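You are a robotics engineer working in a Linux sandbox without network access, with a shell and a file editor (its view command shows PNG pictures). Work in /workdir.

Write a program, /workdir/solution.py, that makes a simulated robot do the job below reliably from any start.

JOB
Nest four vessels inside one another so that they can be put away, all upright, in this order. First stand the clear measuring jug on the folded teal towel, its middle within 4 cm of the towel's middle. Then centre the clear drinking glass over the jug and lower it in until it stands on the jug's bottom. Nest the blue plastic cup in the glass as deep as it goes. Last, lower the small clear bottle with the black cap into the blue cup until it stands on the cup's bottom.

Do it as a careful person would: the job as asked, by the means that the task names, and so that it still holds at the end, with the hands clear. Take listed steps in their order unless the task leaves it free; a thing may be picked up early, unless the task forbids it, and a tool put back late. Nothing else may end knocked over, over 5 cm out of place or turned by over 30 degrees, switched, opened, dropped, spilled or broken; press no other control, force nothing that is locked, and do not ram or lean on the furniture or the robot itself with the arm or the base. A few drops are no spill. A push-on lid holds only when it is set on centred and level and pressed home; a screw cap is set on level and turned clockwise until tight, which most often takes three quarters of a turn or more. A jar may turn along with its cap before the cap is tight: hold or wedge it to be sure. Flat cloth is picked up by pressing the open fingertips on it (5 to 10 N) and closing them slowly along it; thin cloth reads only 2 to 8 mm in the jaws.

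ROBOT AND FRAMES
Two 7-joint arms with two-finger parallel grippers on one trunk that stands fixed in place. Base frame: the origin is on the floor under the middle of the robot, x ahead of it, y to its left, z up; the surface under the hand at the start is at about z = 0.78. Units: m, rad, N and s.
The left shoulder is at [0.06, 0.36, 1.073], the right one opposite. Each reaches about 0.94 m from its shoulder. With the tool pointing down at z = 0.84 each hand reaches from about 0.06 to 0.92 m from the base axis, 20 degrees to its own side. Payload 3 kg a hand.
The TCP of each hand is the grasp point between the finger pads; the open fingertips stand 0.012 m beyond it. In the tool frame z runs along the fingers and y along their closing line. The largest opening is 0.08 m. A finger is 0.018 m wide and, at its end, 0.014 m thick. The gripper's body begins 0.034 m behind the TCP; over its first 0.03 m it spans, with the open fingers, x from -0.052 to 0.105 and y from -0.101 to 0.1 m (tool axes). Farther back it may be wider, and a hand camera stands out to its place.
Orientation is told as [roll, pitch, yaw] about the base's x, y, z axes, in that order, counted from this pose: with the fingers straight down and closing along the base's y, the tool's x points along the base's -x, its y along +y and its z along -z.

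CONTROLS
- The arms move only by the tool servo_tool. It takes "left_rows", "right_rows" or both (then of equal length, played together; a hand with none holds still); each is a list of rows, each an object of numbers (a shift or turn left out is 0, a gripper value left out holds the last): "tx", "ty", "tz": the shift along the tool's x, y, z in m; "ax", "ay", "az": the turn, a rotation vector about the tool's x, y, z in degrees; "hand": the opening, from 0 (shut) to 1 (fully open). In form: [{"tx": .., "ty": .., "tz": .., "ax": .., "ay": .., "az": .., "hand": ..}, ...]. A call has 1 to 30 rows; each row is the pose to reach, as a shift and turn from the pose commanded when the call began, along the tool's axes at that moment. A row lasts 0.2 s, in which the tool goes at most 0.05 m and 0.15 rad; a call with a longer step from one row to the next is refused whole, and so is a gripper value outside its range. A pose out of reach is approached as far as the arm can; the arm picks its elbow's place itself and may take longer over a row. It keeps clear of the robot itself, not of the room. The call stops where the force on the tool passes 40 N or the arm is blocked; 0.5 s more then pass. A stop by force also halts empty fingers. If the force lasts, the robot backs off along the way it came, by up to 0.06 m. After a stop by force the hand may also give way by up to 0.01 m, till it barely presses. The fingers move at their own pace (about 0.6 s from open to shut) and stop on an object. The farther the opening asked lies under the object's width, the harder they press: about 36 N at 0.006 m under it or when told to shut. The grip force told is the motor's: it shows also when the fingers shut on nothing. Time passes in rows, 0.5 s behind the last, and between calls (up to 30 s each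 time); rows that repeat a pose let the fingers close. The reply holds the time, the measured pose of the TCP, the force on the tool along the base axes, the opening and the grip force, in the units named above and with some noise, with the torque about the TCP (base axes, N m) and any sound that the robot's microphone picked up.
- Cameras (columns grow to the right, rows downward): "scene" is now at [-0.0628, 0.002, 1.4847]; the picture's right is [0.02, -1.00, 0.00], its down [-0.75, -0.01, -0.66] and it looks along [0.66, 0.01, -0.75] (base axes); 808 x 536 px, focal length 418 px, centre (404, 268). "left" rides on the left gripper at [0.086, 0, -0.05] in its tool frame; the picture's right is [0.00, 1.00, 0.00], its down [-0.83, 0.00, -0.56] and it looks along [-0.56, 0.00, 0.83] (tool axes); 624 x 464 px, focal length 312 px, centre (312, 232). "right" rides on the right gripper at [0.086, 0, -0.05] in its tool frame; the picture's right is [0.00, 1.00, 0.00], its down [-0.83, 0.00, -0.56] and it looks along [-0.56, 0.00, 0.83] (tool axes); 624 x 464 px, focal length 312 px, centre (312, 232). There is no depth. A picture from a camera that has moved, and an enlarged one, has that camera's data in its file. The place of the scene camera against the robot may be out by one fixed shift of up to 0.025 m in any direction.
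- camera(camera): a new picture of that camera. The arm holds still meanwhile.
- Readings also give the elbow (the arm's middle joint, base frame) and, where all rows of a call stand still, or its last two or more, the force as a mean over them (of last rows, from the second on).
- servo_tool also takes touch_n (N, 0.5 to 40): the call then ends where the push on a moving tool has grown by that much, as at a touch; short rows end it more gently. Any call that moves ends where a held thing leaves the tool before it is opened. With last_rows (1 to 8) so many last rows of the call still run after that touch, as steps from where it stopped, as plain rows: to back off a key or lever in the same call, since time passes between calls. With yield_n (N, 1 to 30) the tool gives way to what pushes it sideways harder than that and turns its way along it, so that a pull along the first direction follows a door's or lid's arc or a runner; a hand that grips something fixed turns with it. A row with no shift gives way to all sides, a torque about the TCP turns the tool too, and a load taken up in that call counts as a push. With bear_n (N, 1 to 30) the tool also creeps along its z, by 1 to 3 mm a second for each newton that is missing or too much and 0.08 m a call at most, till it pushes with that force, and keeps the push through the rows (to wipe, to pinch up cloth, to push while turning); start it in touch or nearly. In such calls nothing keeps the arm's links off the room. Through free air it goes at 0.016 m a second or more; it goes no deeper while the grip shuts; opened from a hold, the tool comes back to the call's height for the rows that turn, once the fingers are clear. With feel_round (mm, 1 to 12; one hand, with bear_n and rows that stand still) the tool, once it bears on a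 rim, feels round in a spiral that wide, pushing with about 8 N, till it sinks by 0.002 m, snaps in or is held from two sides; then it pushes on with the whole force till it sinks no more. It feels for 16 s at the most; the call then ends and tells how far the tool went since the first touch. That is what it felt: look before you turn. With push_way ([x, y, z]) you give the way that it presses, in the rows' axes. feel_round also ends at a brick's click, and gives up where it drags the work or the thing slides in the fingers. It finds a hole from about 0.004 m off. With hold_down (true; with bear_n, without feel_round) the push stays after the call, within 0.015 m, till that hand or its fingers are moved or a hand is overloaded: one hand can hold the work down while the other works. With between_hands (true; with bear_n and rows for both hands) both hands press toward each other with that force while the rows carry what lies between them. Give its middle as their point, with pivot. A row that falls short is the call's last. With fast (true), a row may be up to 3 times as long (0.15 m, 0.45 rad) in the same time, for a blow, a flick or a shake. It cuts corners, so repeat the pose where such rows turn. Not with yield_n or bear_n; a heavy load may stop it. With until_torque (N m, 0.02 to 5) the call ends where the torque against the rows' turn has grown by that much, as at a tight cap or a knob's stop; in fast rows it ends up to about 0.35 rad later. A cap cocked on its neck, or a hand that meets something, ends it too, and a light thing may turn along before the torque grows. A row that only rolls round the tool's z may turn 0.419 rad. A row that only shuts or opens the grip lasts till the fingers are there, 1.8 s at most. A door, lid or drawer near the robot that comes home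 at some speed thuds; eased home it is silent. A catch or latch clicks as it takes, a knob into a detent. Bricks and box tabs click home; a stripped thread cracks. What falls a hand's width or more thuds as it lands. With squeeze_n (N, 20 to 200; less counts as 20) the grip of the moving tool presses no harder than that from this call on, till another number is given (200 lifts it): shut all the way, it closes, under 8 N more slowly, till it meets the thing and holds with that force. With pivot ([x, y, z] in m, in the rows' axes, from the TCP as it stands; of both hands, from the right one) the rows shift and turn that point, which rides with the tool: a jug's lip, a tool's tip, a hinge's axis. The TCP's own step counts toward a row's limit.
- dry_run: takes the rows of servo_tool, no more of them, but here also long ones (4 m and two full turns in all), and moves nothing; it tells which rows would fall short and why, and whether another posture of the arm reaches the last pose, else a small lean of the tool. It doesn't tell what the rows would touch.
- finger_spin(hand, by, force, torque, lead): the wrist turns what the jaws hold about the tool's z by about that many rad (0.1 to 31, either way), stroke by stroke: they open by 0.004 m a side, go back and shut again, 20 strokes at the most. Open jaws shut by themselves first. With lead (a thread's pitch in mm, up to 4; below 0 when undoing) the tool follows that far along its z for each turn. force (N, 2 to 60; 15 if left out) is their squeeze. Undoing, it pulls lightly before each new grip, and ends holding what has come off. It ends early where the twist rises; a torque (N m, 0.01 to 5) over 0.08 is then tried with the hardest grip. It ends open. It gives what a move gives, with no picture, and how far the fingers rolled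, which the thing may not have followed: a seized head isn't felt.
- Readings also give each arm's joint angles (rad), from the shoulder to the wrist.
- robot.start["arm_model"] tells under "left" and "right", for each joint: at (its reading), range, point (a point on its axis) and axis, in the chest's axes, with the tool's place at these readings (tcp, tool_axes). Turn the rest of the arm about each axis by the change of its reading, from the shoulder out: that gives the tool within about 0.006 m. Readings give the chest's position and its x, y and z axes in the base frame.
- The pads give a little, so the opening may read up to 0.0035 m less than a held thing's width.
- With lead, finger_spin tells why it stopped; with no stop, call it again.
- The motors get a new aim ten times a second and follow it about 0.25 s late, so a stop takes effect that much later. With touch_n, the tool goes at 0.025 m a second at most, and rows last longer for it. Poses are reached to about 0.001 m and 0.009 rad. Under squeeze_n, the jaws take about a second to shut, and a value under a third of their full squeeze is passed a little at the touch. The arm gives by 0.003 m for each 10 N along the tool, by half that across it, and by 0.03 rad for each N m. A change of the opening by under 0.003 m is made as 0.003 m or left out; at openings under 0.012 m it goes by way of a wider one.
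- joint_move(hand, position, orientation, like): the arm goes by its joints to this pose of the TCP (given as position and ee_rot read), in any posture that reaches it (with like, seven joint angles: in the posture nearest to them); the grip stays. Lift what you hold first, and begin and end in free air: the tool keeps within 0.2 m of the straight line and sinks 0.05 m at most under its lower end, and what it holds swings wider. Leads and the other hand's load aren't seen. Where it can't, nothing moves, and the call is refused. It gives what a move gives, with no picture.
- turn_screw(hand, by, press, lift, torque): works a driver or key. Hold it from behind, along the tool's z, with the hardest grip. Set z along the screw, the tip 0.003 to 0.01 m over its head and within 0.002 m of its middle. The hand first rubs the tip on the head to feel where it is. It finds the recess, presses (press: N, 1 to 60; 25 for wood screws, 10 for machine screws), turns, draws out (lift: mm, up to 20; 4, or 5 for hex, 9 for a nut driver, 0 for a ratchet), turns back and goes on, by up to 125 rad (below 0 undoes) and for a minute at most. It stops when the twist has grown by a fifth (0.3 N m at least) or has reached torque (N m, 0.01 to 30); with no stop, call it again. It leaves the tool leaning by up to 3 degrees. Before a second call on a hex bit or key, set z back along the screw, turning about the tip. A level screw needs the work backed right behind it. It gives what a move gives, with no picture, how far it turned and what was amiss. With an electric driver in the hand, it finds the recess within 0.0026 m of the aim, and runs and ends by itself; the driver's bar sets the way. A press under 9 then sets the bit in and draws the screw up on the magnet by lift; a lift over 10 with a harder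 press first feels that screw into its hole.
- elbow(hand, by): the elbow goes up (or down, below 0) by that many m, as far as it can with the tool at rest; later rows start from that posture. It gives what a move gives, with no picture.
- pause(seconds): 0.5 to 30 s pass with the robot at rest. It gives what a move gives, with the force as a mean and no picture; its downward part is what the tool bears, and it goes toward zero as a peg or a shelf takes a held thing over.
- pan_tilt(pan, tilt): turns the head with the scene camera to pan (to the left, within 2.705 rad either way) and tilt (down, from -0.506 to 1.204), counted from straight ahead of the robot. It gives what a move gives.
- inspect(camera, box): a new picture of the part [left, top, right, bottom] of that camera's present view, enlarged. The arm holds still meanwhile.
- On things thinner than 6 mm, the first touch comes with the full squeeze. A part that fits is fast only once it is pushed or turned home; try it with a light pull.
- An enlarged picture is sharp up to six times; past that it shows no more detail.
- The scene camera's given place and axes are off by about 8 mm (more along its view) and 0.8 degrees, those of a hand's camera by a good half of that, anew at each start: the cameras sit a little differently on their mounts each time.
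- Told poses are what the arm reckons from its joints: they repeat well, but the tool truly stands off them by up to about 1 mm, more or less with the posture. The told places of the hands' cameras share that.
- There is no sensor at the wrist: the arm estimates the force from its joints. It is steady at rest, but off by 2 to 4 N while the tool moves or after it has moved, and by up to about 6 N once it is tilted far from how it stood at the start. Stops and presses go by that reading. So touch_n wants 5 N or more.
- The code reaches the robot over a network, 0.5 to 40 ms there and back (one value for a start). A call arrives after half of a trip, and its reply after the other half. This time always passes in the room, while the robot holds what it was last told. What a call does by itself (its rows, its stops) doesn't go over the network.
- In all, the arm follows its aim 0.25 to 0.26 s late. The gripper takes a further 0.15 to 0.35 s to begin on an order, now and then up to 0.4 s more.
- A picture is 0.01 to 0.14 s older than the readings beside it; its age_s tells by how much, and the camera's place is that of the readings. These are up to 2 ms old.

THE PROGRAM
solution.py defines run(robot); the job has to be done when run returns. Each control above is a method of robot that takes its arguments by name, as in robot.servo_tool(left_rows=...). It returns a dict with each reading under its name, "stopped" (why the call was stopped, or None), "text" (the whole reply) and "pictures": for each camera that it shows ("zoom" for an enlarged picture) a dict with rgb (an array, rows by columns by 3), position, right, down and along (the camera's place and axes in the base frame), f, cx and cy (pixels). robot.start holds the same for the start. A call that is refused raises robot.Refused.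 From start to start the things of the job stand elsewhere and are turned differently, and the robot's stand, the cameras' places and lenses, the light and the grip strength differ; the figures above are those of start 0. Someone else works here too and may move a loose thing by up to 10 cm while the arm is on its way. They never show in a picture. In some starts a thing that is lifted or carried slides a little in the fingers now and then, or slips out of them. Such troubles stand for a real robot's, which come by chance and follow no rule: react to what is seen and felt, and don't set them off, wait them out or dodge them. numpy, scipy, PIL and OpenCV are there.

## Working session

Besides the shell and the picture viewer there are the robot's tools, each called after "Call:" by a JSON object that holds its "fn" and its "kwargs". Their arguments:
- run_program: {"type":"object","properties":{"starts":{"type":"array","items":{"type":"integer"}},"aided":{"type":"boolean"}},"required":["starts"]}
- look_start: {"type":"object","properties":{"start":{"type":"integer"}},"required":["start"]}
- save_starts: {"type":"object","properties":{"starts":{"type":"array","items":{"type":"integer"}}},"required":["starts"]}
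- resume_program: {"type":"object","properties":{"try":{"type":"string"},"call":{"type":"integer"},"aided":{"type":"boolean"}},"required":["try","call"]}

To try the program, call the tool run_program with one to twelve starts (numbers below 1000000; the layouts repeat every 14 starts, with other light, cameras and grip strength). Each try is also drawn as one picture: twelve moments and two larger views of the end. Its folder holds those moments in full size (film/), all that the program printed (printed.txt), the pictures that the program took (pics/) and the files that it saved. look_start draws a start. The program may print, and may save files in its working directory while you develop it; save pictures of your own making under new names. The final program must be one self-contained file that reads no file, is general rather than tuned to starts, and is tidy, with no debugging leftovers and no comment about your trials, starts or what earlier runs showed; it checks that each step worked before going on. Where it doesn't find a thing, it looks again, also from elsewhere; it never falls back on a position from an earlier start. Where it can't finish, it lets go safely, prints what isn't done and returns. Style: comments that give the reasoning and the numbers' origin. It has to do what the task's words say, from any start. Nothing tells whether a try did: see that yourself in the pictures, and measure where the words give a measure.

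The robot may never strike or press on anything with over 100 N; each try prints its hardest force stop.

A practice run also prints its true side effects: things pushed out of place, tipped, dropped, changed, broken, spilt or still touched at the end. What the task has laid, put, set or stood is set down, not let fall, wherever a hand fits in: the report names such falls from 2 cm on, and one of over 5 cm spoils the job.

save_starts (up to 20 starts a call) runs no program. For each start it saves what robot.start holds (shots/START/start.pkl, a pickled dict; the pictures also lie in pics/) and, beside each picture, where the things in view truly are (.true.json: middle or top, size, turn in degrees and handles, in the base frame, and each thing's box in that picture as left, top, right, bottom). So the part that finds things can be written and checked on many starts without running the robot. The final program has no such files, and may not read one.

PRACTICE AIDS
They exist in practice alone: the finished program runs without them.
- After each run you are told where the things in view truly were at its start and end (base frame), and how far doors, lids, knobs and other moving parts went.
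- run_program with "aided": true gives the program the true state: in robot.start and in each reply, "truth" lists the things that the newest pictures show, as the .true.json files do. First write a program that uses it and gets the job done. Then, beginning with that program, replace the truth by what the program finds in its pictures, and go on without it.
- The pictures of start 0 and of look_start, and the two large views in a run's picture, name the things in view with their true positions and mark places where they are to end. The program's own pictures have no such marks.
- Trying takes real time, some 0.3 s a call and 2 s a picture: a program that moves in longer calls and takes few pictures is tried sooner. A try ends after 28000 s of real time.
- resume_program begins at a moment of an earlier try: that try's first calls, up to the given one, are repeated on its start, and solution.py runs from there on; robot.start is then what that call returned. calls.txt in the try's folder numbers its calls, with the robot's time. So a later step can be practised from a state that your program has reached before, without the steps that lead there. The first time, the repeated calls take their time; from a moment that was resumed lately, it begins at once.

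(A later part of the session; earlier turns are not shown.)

Call:
{"fn": "run_program", "kwargs": {"starts": [51,52,53,54,55,56,57,58,59,60,61,62]}}

```text
start 51: the program ran to its end; ended at 166 s after 109 calls; force stops 0; side effects: none; picture: runs/032_start51/film.png
truly, at the start (base frame, m): measuring jug middle [0.687, 0.424, 0.852], turned -161.0 degrees; folded hand towel middle [0.733, 0.097, 0.807], turned 63.0 degrees; tooth glass middle [0.757, -0.197, 0.845], turned 51.0 degrees; plastic cup middle [0.811, -0.364, 0.83], turned 46.0 degrees; travel bottle middle [0.66, -0.35, 0.819], turned -180.0 degrees; travel bottle cap middle [0.66, -0.35, 0.854], turned 180.0 degrees
truly, at the end (base frame, m): measuring jug middle [0.707, 0.085, 0.908], turned 165.0 degrees; folded hand towel middle [0.733, 0.097, 0.807], turned 63.0 degrees; tooth glass middle [0.719, 0.08, 0.904], turned 72.0 degrees; plastic cup middle [0.719, 0.08, 0.9], turned 81.0 degrees; travel bottle middle [0.72, 0.079, 0.893], turned -145.0 degrees
truly, parts that move: dryer switch slides from 0 (shut) to 12 (open) mm: 0 at the start, 0 to 0 on the way, 0 at the end; left top drawer slides from 0 (shut) to 380 (open) mm: 0 at the start, 0 to 0 on the way, 0 at the end; toothbrush button slides from 0 (shut) to 2 (open) mm: -0 at the start, -0 to -0 on the way, -0 at the end; monday lid turns from 0 (shut) to 115 (open) degrees: -0 at the start, -0 to -0 on the way, -0 at the end; tuesday lid turns from 0 (shut) to 115 (open) degrees: -0 at the start, -0 to -0 on the way, -0 at the end; wednesday lid turns from 0 (shut) to 115 (open) degrees: -0 at the start, -0 to -0 on the way, -0 at the end; thursday lid turns from 0 (shut) to 115 (open) degrees: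 -0 at the start, -0 to -0 on the way, -0 at the end; friday lid turns from 0 (shut) to 115 (open) degrees: -0 at the start, -0 to -0 on the way, -0 at the end
Done: bottle in cup in glass in jug, on the towel.

start 52: the program ran to its end; ended at 175 s after 117 calls; force stops 0; side effects: none; picture: runs/032_start52/film.png
truly, at the start (base frame, m): measuring jug middle [0.668, 0.31, 0.852], turned -42.0 degrees; folded hand towel middle [0.794, 0.028, 0.807], turned 179.0 degrees; tooth glass middle [0.794, -0.238, 0.845], turned -34.0 degrees; plastic cup middle [0.639, -0.315, 0.83], turned -16.0 degrees; travel bottle middle [0.71, -0.4, 0.819], turned -180.0 degrees; travel bottle cap middle [0.71, -0.4, 0.854], turned 180.0 degrees
truly, at the end (base frame, m): measuring jug middle [0.777, 0.01, 0.908], turned -64.0 degrees; folded hand towel middle [0.794, 0.028, 0.807], turned 179.0 degrees; tooth glass middle [0.77, 0.023, 0.904], turned -16.0 degrees; plastic cup middle [0.77, 0.023, 0.9], turned 7.0 degrees
truly, parts that move: dryer switch slides from 0 (shut) to 12 (open) mm: 0 at the start, 0 to 0 on the way, 0 at the end; left top drawer slides from 0 (shut) to 380 (open) mm: 0 at the start, 0 to 0 on the way, 0 at the end; monday lid turns from 0 (shut) to 115 (open) degrees: -0 at the start, -0 to -0 on the way, -0 at the end; tuesday lid turns from 0 (shut) to 115 (open) degrees: -0 at the start, -0 to -0 on the way, -0 at the end; toothbrush button slides from 0 (shut) to 2 (open) mm: -0 at the start, -0 to -0 on the way, -0 at the end; wednesday lid turns from 0 (shut) to 115 (open) degrees: -0 at the start, -0 to -0 on the way, -0 at the end; thursday lid turns from 0 (shut) to 115 (open) degrees: -0 at the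 start, -0 to -0 on the way, -0 at the end; friday lid turns from 0 (shut) to 115 (open) degrees: -0 at the start, -0 to -0 on the way, -0 at the end
Done: bottle in cup in glass in jug, on the towel.

start 53: the program ran to its end; ended at 187 s after 121 calls; force stops 0; side effects: none; picture: runs/032_start53/film.png
truly, at the start (base frame, m): measuring jug middle [0.746, 0.492, 0.852], turned 166.0 degrees; folded hand towel middle [0.748, 0.102, 0.807], turned -105.0 degrees; tooth glass middle [0.65, -0.17, 0.845], turned -145.0 degrees; plastic cup middle [0.687, -0.538, 0.83], turned -47.0 degrees; travel bottle middle [0.71, -0.4, 0.819], turned -180.0 degrees; travel bottle cap middle [0.71, -0.4, 0.854], turned 180.0 degrees
truly, at the end (base frame, m): measuring jug middle [0.735, 0.097, 0.908], turned 119.0 degrees; folded hand towel middle [0.749, 0.101, 0.807], turned -105.0 degrees; tooth glass middle [0.74, 0.08, 0.904], turned -130.0 degrees; plastic cup middle [0.74, 0.08, 0.9], turned 3.0 degrees
truly, parts that move: dryer switch slides from 0 (shut) to 12 (open) mm: 0 at the start, 0 to 0 on the way, 0 at the end; left top drawer slides from 0 (shut) to 380 (open) mm: 0 at the start, 0 to 0 on the way, 0 at the end; toothbrush button slides from 0 (shut) to 2 (open) mm: -0 at the start, -0 to -0 on the way, -0 at the end; monday lid turns from 0 (shut) to 115 (open) degrees: -0 at the start, -0 to -0 on the way, -0 at the end; tuesday lid turns from 0 (shut) to 115 (open) degrees: -0 at the start, -0 to -0 on the way, -0 at the end; wednesday lid turns from 0 (shut) to 115 (open) degrees: -0 at the start, -0 to -0 on the way, -0 at the end; thursday lid turns from 0 (shut) to 115 (open) degrees: -0 at the start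, -0 to -0 on the way, -0 at the end; friday lid turns from 0 (shut) to 115 (open) degrees: -0 at the start, -0 to -0 on the way, -0 at the end
Done: bottle in cup in glass in jug, on the towel.

start 54: the program ran to its end; ended at 173 s after 109 calls; force stops 0; side effects: none; picture: runs/032_start54/film.png
truly, at the start (base frame, m): measuring jug middle [0.695, 0.367, 0.852], turned -145.0 degrees; folded hand towel middle [0.799, 0.08, 0.807], turned 178.0 degrees; tooth glass middle [0.65, -0.18, 0.845], turned -11.0 degrees; plastic cup middle [0.749, -0.452, 0.83], turned 19.0 degrees; travel bottle middle [0.71, -0.35, 0.819], turned -180.0 degrees
truly, at the end (base frame, m): measuring jug middle [0.774, 0.068, 0.908], turned 162.0 degrees; folded hand towel middle [0.799, 0.08, 0.807], turned 178.0 degrees; tooth glass middle [0.783, 0.061, 0.904], turned 2.0 degrees; plastic cup middle [0.783, 0.061, 0.9], turned 57.0 degrees; travel bottle middle [0.785, 0.061, 0.893], turned -153.0 degrees
truly, parts that move: dryer switch slides from 0 (shut) to 12 (open) mm: 0 at the start, 0 to 0 on the way, 0 at the end; left top drawer slides from 0 (shut) to 380 (open) mm: 0 at the start, 0 to 0 on the way, 0 at the end; toothbrush button slides from 0 (shut) to 2 (open) mm: -0 at the start, -0 to -0 on the way, -0 at the end; monday lid turns from 0 (shut) to 115 (open) degrees: -0 at the start, -0 to -0 on the way, -0 at the end; tuesday lid turns from 0 (shut) to 115 (open) degrees: -0 at the start, -0 to -0 on the way, -0 at the end; wednesday lid turns from 0 (shut) to 115 (open) degrees: -0 at the start, -0 to -0 on the way, -0 at the end; thursday lid turns from 0 (shut) to 115 (open) degrees: -0 at the start, -0 to -0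 on the way, -0 at the end; friday lid turns from 0 (shut) to 115 (open) degrees: -0 at the start, -0 to -0 on the way, -0 at the end
Done: bottle in cup in glass in jug, on the towel.

start 55: the program ran to its end; ended at 166 s after 109 calls; force stops 0; side effects: none; picture: runs/032_start55/film.png
truly, at the start (base frame, m): measuring jug middle [0.784, 0.219, 0.852], turned -91.0 degrees; folded hand towel middle [0.769, -0.036, 0.807], turned -85.0 degrees; tooth glass middle [0.696, -0.283, 0.845], turned -79.0 degrees; plastic cup middle [0.83, -0.342, 0.83], turned 29.0 degrees; travel bottle middle [0.71, -0.4, 0.819], turned -180.0 degrees; travel bottle cap middle [0.71, -0.4, 0.854], turned 180.0 degrees
truly, at the end (base frame, m): measuring jug middle [0.763, -0.049, 0.908], turned -95.0 degrees; folded hand towel middle [0.769, -0.036, 0.807], turned -85.0 degrees; tooth glass middle [0.765, -0.038, 0.904], turned -55.0 degrees; plastic cup middle [0.765, -0.038, 0.9], turned 61.0 degrees
truly, parts that move: dryer switch slides from 0 (shut) to 12 (open) mm: 0 at the start, 0 to 0 on the way, 0 at the end; toothbrush button slides from 0 (shut) to 2 (open) mm: -0 at the start, -0 to -0 on the way, -0 at the end; left top drawer slides from 0 (shut) to 380 (open) mm: 0 at the start, 0 to 0 on the way, 0 at the end; monday lid turns from 0 (shut) to 115 (open) degrees: -0 at the start, -0 to -0 on the way, -0 at the end; tuesday lid turns from 0 (shut) to 115 (open) degrees: -0 at the start, -0 to -0 on the way, -0 at the end; wednesday lid turns from 0 (shut) to 115 (open) degrees: -0 at the start, -0 to -0 on the way, -0 at the end; thursday lid turns from 0 (shut) to 115 (open) degrees: -0 at the start, -0 to -0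 on the way, -0 at the end; friday lid turns from 0 (shut) to 115 (open) degrees: -0 at the start, -0 to -0 on the way, -0 at the end
Done: bottle in cup in glass in jug, on the towel.

start 56: the program ran to its end; ended at 175 s after 109 calls; force stops 0; side effects: none; picture: runs/032_start56/film.png
truly, at the start (base frame, m): measuring jug middle [0.685, 0.391, 0.852], turned -56.0 degrees; folded hand towel middle [0.658, 0.138, 0.807], turned -89.0 degrees; tooth glass middle [0.803, -0.355, 0.845], turned 21.0 degrees; plastic cup middle [0.677, -0.446, 0.83], turned 33.0 degrees; travel bottle middle [0.66, -0.35, 0.819], turned -180.0 degrees; travel bottle cap middle [0.66, -0.35, 0.854], turned 180.0 degrees
truly, at the end (base frame, m): measuring jug middle [0.652, 0.124, 0.908], turned -81.0 degrees; folded hand towel middle [0.658, 0.138, 0.807], turned -89.0 degrees; tooth glass middle [0.648, 0.14, 0.904], turned 63.0 degrees; plastic cup middle [0.648, 0.14, 0.9], turned 81.0 degrees
truly, parts that move: dryer switch slides from 0 (shut) to 12 (open) mm: 0 at the start, 0 to 0 on the way, 0 at the end; left top drawer slides from 0 (shut) to 380 (open) mm: 0 at the start, 0 to 0 on the way, 0 at the end; toothbrush button slides from 0 (shut) to 2 (open) mm: -0 at the start, -0 to -0 on the way, -0 at the end; thursday lid turns from 0 (shut) to 115 (open) degrees: -0 at the start, -0 to -0 on the way, -0 at the end; friday lid turns from 0 (shut) to 115 (open) degrees: -0 at the start, -0 to -0 on the way, -0 at the end; wednesday lid turns from 0 (shut) to 115 (open) degrees: -0 at the start, -0 to -0 on the way, -0 at the end; saturday lid turns from 0 (shut) to 115 (open) degrees: -0 at the start, -0 to -0 on the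 way, -0 at the end; tuesday lid turns from 0 (shut) to 115 (open) degrees: -0 at the start, -0 to -0 on the way, -0 at the end
Done: bottle in cup in glass in jug, on the towel.

start 57: the program ran to its end; ended at 171 s after 109 calls; force stops 0; side effects: none; picture: runs/032_start57/film.png
truly, at the start (base frame, m): measuring jug middle [0.755, 0.417, 0.852], turned -155.0 degrees; folded hand towel middle [0.769, 0.016, 0.807], turned -30.0 degrees; tooth glass middle [0.882, -0.259, 0.845], turned -38.0 degrees; plastic cup middle [0.758, -0.419, 0.83], turned 8.0 degrees; travel bottle middle [0.76, -0.3, 0.819], turned -180.0 degrees; travel bottle cap middle [0.76, -0.3, 0.854], turned 180.0 degrees
truly, at the end (base frame, m): measuring jug middle [0.747, 0.013, 0.908], turned 159.0 degrees; folded hand towel middle [0.769, 0.016, 0.807], turned -30.0 degrees; tooth glass middle [0.761, 0.008, 0.904], turned -20.0 degrees; plastic cup middle [0.761, 0.009, 0.9], turned 40.0 degrees
truly, parts that move: dryer switch slides from 0 (shut) to 12 (open) mm: 0 at the start, 0 to 0 on the way, 0 at the end; left top drawer slides from 0 (shut) to 380 (open) mm: 0 at the start, 0 to 0 on the way, 0 at the end; toothbrush button slides from 0 (shut) to 2 (open) mm: -0 at the start, -0 to -0 on the way, -0 at the end; monday lid turns from 0 (shut) to 115 (open) degrees: -0 at the start, -0 to -0 on the way, -0 at the end; tuesday lid turns from 0 (shut) to 115 (open) degrees: -0 at the start, -0 to -0 on the way, -0 at the end; wednesday lid turns from 0 (shut) to 115 (open) degrees: -0 at the start, -0 to -0 on the way, -0 at the end; thursday lid turns from 0 (shut) to 115 (open) degrees: -0 at the start, -0 to -0 on the way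, -0 at the end; friday lid turns from 0 (shut) to 115 (open) degrees: -0 at the start, -0 to -0 on the way, -0 at the end
Done: bottle in cup in glass in jug, on the towel.

start 58: the program ran to its end; ended at 182 s after 124 calls; force stops 0; side effects: none; picture: runs/032_start58/film.png
truly, at the start (base frame, m): measuring jug middle [0.685, 0.456, 0.852], turned 107.0 degrees; folded hand towel middle [0.718, 0.049, 0.807], turned -124.0 degrees; tooth glass middle [0.645, -0.205, 0.845], turned -37.0 degrees; plastic cup middle [0.859, -0.266, 0.83], turned 86.0 degrees; travel bottle middle [0.71, -0.35, 0.819], turned -180.0 degrees; travel bottle cap middle [0.71, -0.35, 0.854], turned 180.0 degrees
truly, at the end (base frame, m): measuring jug middle [0.718, 0.053, 0.908], turned 87.0 degrees; folded hand towel middle [0.718, 0.049, 0.807], turned -124.0 degrees; tooth glass middle [0.716, 0.038, 0.904], turned -20.0 degrees; plastic cup middle [0.716, 0.038, 0.9], turned 111.0 degrees; travel bottle middle [0.714, 0.038, 0.893], turned -149.0 degrees
truly, parts that move: dryer switch slides from 0 (shut) to 12 (open) mm: 0 at the start, 0 to 0 on the way, 0 at the end; left top drawer slides from 0 (shut) to 380 (open) mm: 0 at the start, 0 to 0 on the way, 0 at the end; monday lid turns from 0 (shut) to 115 (open) degrees: -0 at the start, -0 to -0 on the way, -0 at the end; tuesday lid turns from 0 (shut) to 115 (open) degrees: -0 at the start, -0 to -0 on the way, -0 at the end; thursday lid turns from 0 (shut) to 115 (open) degrees: -0 at the start, -0 to -0 on the way, -0 at the end; friday lid turns from 0 (shut) to 115 (open) degrees: -0 at the start, -0 to -0 on the way, -0 at the end; saturday lid turns from 0 (shut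) to 115 (open) degrees: -0 at the start, -0 to -0 on the way, -0 at the end; wednesday lid turns from 0 (shut) to 115 (open) degrees: -0 at the start, -0 to -0 on the way, -0 at the end
Done: bottle in cup in glass in jug, on the towel.

start 59: the program ran to its end; ended at 174 s after 112 calls; force stops 0; side effects: none; picture: runs/032_start59/film.png
truly, at the start (base frame, m): measuring jug middle [0.778, 0.448, 0.852], turned -80.0 degrees; folded hand towel middle [0.701, 0.055, 0.807], turned 85.0 degrees; tooth glass middle [0.667, -0.258, 0.845], turned -9.0 degrees; plastic cup middle [0.802, -0.32, 0.83], turned -81.0 degrees; travel bottle middle [0.71, -0.4, 0.819], turned 180.0 degrees; travel bottle cap middle [0.71, -0.4, 0.854], turned 180.0 degrees
truly, at the end (base frame, m): measuring jug middle [0.7, 0.044, 0.908], turned -94.0 degrees; folded hand towel middle [0.701, 0.055, 0.807], turned 85.0 degrees; tooth glass middle [0.702, 0.06, 0.904], turned 15.0 degrees; plastic cup middle [0.702, 0.06, 0.9], turned -51.0 degrees
truly, parts that move: dryer switch slides from 0 (shut) to 12 (open) mm: 0 at the start, 0 to 0 on the way, 0 at the end; left top drawer slides from 0 (shut) to 380 (open) mm: 0 at the start, 0 to 0 on the way, 0 at the end; monday lid turns from 0 (shut) to 115 (open) degrees: -0 at the start, -0 to -0 on the way, -0 at the end; tuesday lid turns from 0 (shut) to 115 (open) degrees: -0 at the start, -0 to -0 on the way, -0 at the end; wednesday lid turns from 0 (shut) to 115 (open) degrees: -0 at the start, -0 to -0 on the way, -0 at the end; thursday lid turns from 0 (shut) to 115 (open) degrees: -0 at the start, -0 to -0 on the way, -0 at the end; friday lid turns from 0 (shut) to 115 (open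) degrees: -0 at the start, -0 to -0 on the way, -0 at the end; saturday lid turns from 0 (shut) to 115 (open) degrees: -0 at the start, -0 to -0 on the way, -0 at the end
Done: bottle in cup in glass in jug, on the towel.

start 60: the program ran to its end; ended at 188 s after 125 calls; force stops 0; side effects: none; picture: runs/032_start60/film.png
truly, at the start (base frame, m): measuring jug middle [0.732, 0.373, 0.852], turned 113.0 degrees; folded hand towel middle [0.692, 0.12, 0.807], turned -93.0 degrees; tooth glass middle [0.822, -0.208, 0.845], turned 97.0 degrees; plastic cup middle [0.794, -0.533, 0.83], turned -45.0 degrees; travel bottle middle [0.71, -0.35, 0.819], turned -180.0 degrees; travel bottle cap middle [0.71, -0.35, 0.854], turned 180.0 degrees
truly, at the end (base frame, m): measuring jug middle [0.685, 0.117, 0.908], turned 91.0 degrees; folded hand towel middle [0.692, 0.12, 0.807], turned -93.0 degrees; tooth glass middle [0.687, 0.103, 0.904], turned 124.0 degrees; plastic cup middle [0.687, 0.103, 0.9], turned -4.0 degrees
truly, parts that move: dryer switch slides from 0 (shut) to 12 (open) mm: 0 at the start, 0 to 0 on the way, 0 at the end; left top drawer slides from 0 (shut) to 380 (open) mm: 0 at the start, 0 to 0 on the way, 0 at the end; toothbrush button slides from 0 (shut) to 2 (open) mm: -0 at the start, -0 to -0 on the way, -0 at the end; tuesday lid turns from 0 (shut) to 115 (open) degrees: -0 at the start, -0 to -0 on the way, -0 at the end; wednesday lid turns from 0 (shut) to 115 (open) degrees: -0 at the start, -0 to -0 on the way, -0 at the end; thursday lid turns from 0 (shut) to 115 (open) degrees: -0 at the start, -0 to -0 on the way, -0 at the end; friday lid turns from 0 (shut) to 115 (open) degrees: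 -0 at the start, -0 to -0 on the way, -0 at the end; saturday lid turns from 0 (shut) to 115 (open) degrees: -0 at the start, -0 to -0 on the way, -0 at the end
Done: bottle in cup in glass in jug, on the towel.

start 61: the program ran to its end; ended at 165 s after 109 calls; force stops 0; side effects: none; picture: runs/032_start61/film.png
truly, at the start (base frame, m): measuring jug middle [0.827, 0.288, 0.852], turned 170.0 degrees; folded hand towel middle [0.73, 0.004, 0.807], turned 175.0 degrees; tooth glass middle [0.804, -0.206, 0.845], turned 28.0 degrees; plastic cup middle [0.846, -0.404, 0.83], turned 179.0 degrees; travel bottle middle [0.71, -0.35, 0.819], turned 180.0 degrees; travel bottle cap middle [0.71, -0.35, 0.854], turned 180.0 degrees
truly, at the end (base frame, m): measuring jug middle [0.728, 0.007, 0.908], turned 107.0 degrees; folded hand towel middle [0.73, 0.004, 0.807], turned 175.0 degrees; tooth glass middle [0.73, -0.007, 0.904], turned 46.0 degrees; plastic cup middle [0.73, -0.007, 0.9], turned -140.0 degrees; travel bottle middle [0.73, -0.008, 0.893], turned -153.0 degrees
truly, parts that move: dryer switch slides from 0 (shut) to 12 (open) mm: 0 at the start, 0 to 0 on the way, 0 at the end; toothbrush button slides from 0 (shut) to 2 (open) mm: -0 at the start, -0 to -0 on the way, -0 at the end; left top drawer slides from 0 (shut) to 380 (open) mm: 0 at the start, 0 to 0 on the way, 0 at the end; monday lid turns from 0 (shut) to 115 (open) degrees: -0 at the start, -0 to -0 on the way, -0 at the end; tuesday lid turns from 0 (shut) to 115 (open) degrees: -0 at the start, -0 to -0 on the way, -0 at the end; wednesday lid turns from 0 (shut) to 115 (open) degrees: -0 at the start, -0 to -0 on the way, -0 at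 the end; thursday lid turns from 0 (shut) to 115 (open) degrees: -0 at the start, -0 to -0 on the way, -0 at the end; friday lid turns from 0 (shut) to 115 (open) degrees: -0 at the start, -0 to -0 on the way, -0 at the end
Done: bottle in cup in glass in jug, on the towel.

start 62: the program ran to its end; ended at 169 s after 109 calls; force stops 0; side effects: none; picture: runs/032_start62/film.png
truly, at the start (base frame, m): measuring jug middle [0.606, 0.33, 0.852], turned -173.0 degrees; folded hand towel middle [0.654, 0.051, 0.807], turned -155.0 degrees; tooth glass middle [0.607, -0.249, 0.845], turned 110.0 degrees; plastic cup middle [0.791, -0.355, 0.83], turned -11.0 degrees; travel bottle middle [0.66, -0.35, 0.819], turned -180.0 degrees; travel bottle cap middle [0.66, -0.35, 0.854], turned 180.0 degrees
truly, at the end (base frame, m): measuring jug middle [0.648, 0.05, 0.908], turned 167.0 degrees; folded hand towel middle [0.654, 0.051, 0.807], turned -155.0 degrees; tooth glass middle [0.662, 0.047, 0.904], turned 133.0 degrees; plastic cup middle [0.661, 0.047, 0.9], turned 22.0 degrees
truly, parts that move: dryer switch slides from 0 (shut) to 12 (open) mm: 0 at the start, 0 to 0 on the way, 0 at the end; left top drawer slides from 0 (shut) to 380 (open) mm: 0 at the start, 0 to 0 on the way, 0 at the end; monday lid turns from 0 (shut) to 115 (open) degrees: -0 at the start, -0 to -0 on the way, -0 at the end; tuesday lid turns from 0 (shut) to 115 (open) degrees: -0 at the start, -0 to -0 on the way, -0 at the end; toothbrush button slides from 0 (shut) to 2 (open) mm: -0 at the start, -0 to -0 on the way, -0 at the end; wednesday lid turns from 0 (shut) to 115 (open) degrees: -0 at the start, -0 to -0 on the way, -0 at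 the end; thursday lid turns from 0 (shut) to 115 (open) degrees: -0 at the start, -0 to -0 on the way, -0 at the end; friday lid turns from 0 (shut) to 115 (open) degrees: -0 at the start, -0 to -0 on the way, -0 at the end
Done: bottle in cup in glass in jug, on the towel.
```

```bash
cd /workdir && cat dev/last.py && python3 dev/last.py runs/032_* && ls runs/032_start52 runs/032_start52/pics | head -60; grep -il "slip\|Putting\|Stopped" runs/032_*/printed.txt; cat runs/032_start60/calls.txt | head -60
```

```text
import sys,glob,cv2,numpy as np
g=[]
for d in sys.argv[1:]:
    fs=sorted(f for f in glob.glob(d+'/pics/*.png') if 'scene' not in f)
    im=cv2.imread(fs[-2])[20:380,132:492].copy(); cv2.putText(im,d.split('/')[-1],(5,18),0,0.6,(0,0,255),2); g.append(im)
while len(g)%5: g.append(np.zeros_like(g[0]))
cv2.imwrite('/tmp/m1.png',np.vstack([np.hstack(g[k:k+5]) for k in range(0,len(g),5)]))
runs/032_start52:
calls.txt
film
film.png
pics
printed.txt
solution.py

runs/032_start52/pics:
000_left.json
000_left.png
000_right.json
000_right.png
000_scene.json
000_scene.png
002_left.json
002_left.png
004_left.json
004_left.png
007_left.json
007_left.png
009_right.json
009_right.png
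011_right.json
011_right.png
013_right.json
013_right.png
016_left.json
016_left.png
018_left.json
018_left.png
020_left.json
020_left.png
025_left.json
025_left.png
027_left.json
027_left.png
029_left.json
029_left.png
034_left.json
034_left.png
039_left.json
039_left.png
051_right.json
051_right.png
053_right.json
053_right.png
055_right.json
055_right.png
057_right.json
057_right.png
062_right.json
062_right.png
067_right.json
067_right.png
078_right.json
078_right.png
081_right.json
081_right.png
083_right.json
1 1.5 s servo_tool
2 1.5 s camera
3 2.8 s servo_tool
4 2.8 s camera
5 4.1 s servo_tool
6 4.1 s camera
7 5.7 s servo_tool
8 5.7 s camera
9 7.0 s servo_tool
10 7.0 s camera
11 8.4 s servo_tool
12 8.4 s camera
13 16.3 s servo_tool
14 16.3 s camera
15 17.6 s servo_tool
16 17.6 s camera
17 19.1 s servo_tool
18 19.1 s camera
19 20.5 s servo_tool
20 21.4 s servo_tool
21 24.1 s servo_tool
22 24.1 s camera
23 29.7 s servo_tool
24 31.0 s servo_tool
25 33.3 s servo_tool
26 33.3 s camera
27 37.0 s servo_tool
28 38.4 s servo_tool
29 39.5 s servo_tool
30 40.8 s servo_tool
31 41.9 s servo_tool
32 44.4 s servo_tool
33 45.9 s servo_tool
34 49.7 s servo_tool
35 49.7 s camera
36 51.4 s servo_tool
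37 51.4 s camera
38 54.0 s servo_tool
39 54.0 s camera
40 55.9 s servo_tool
41 55.9 s camera
42 57.3 s servo_tool
43 58.2 s servo_tool
44 59.8 s servo_tool
45 59.8 s camera
46 65.4 s servo_tool
47 67.5 s servo_tool
48 70.4 s servo_tool
49 70.4 s camera
50 76.1 s servo_tool
51 79.6 s servo_tool
52 81.2 s servo_tool
53 82.3 s servo_tool
54 83.6 s servo_tool
55 84.5 s servo_tool
56 85.4 s servo_tool
57 86.9 s servo_tool
58 87.0 s camera
59 88.0 s servo_tool
60 88.0 s camera
```

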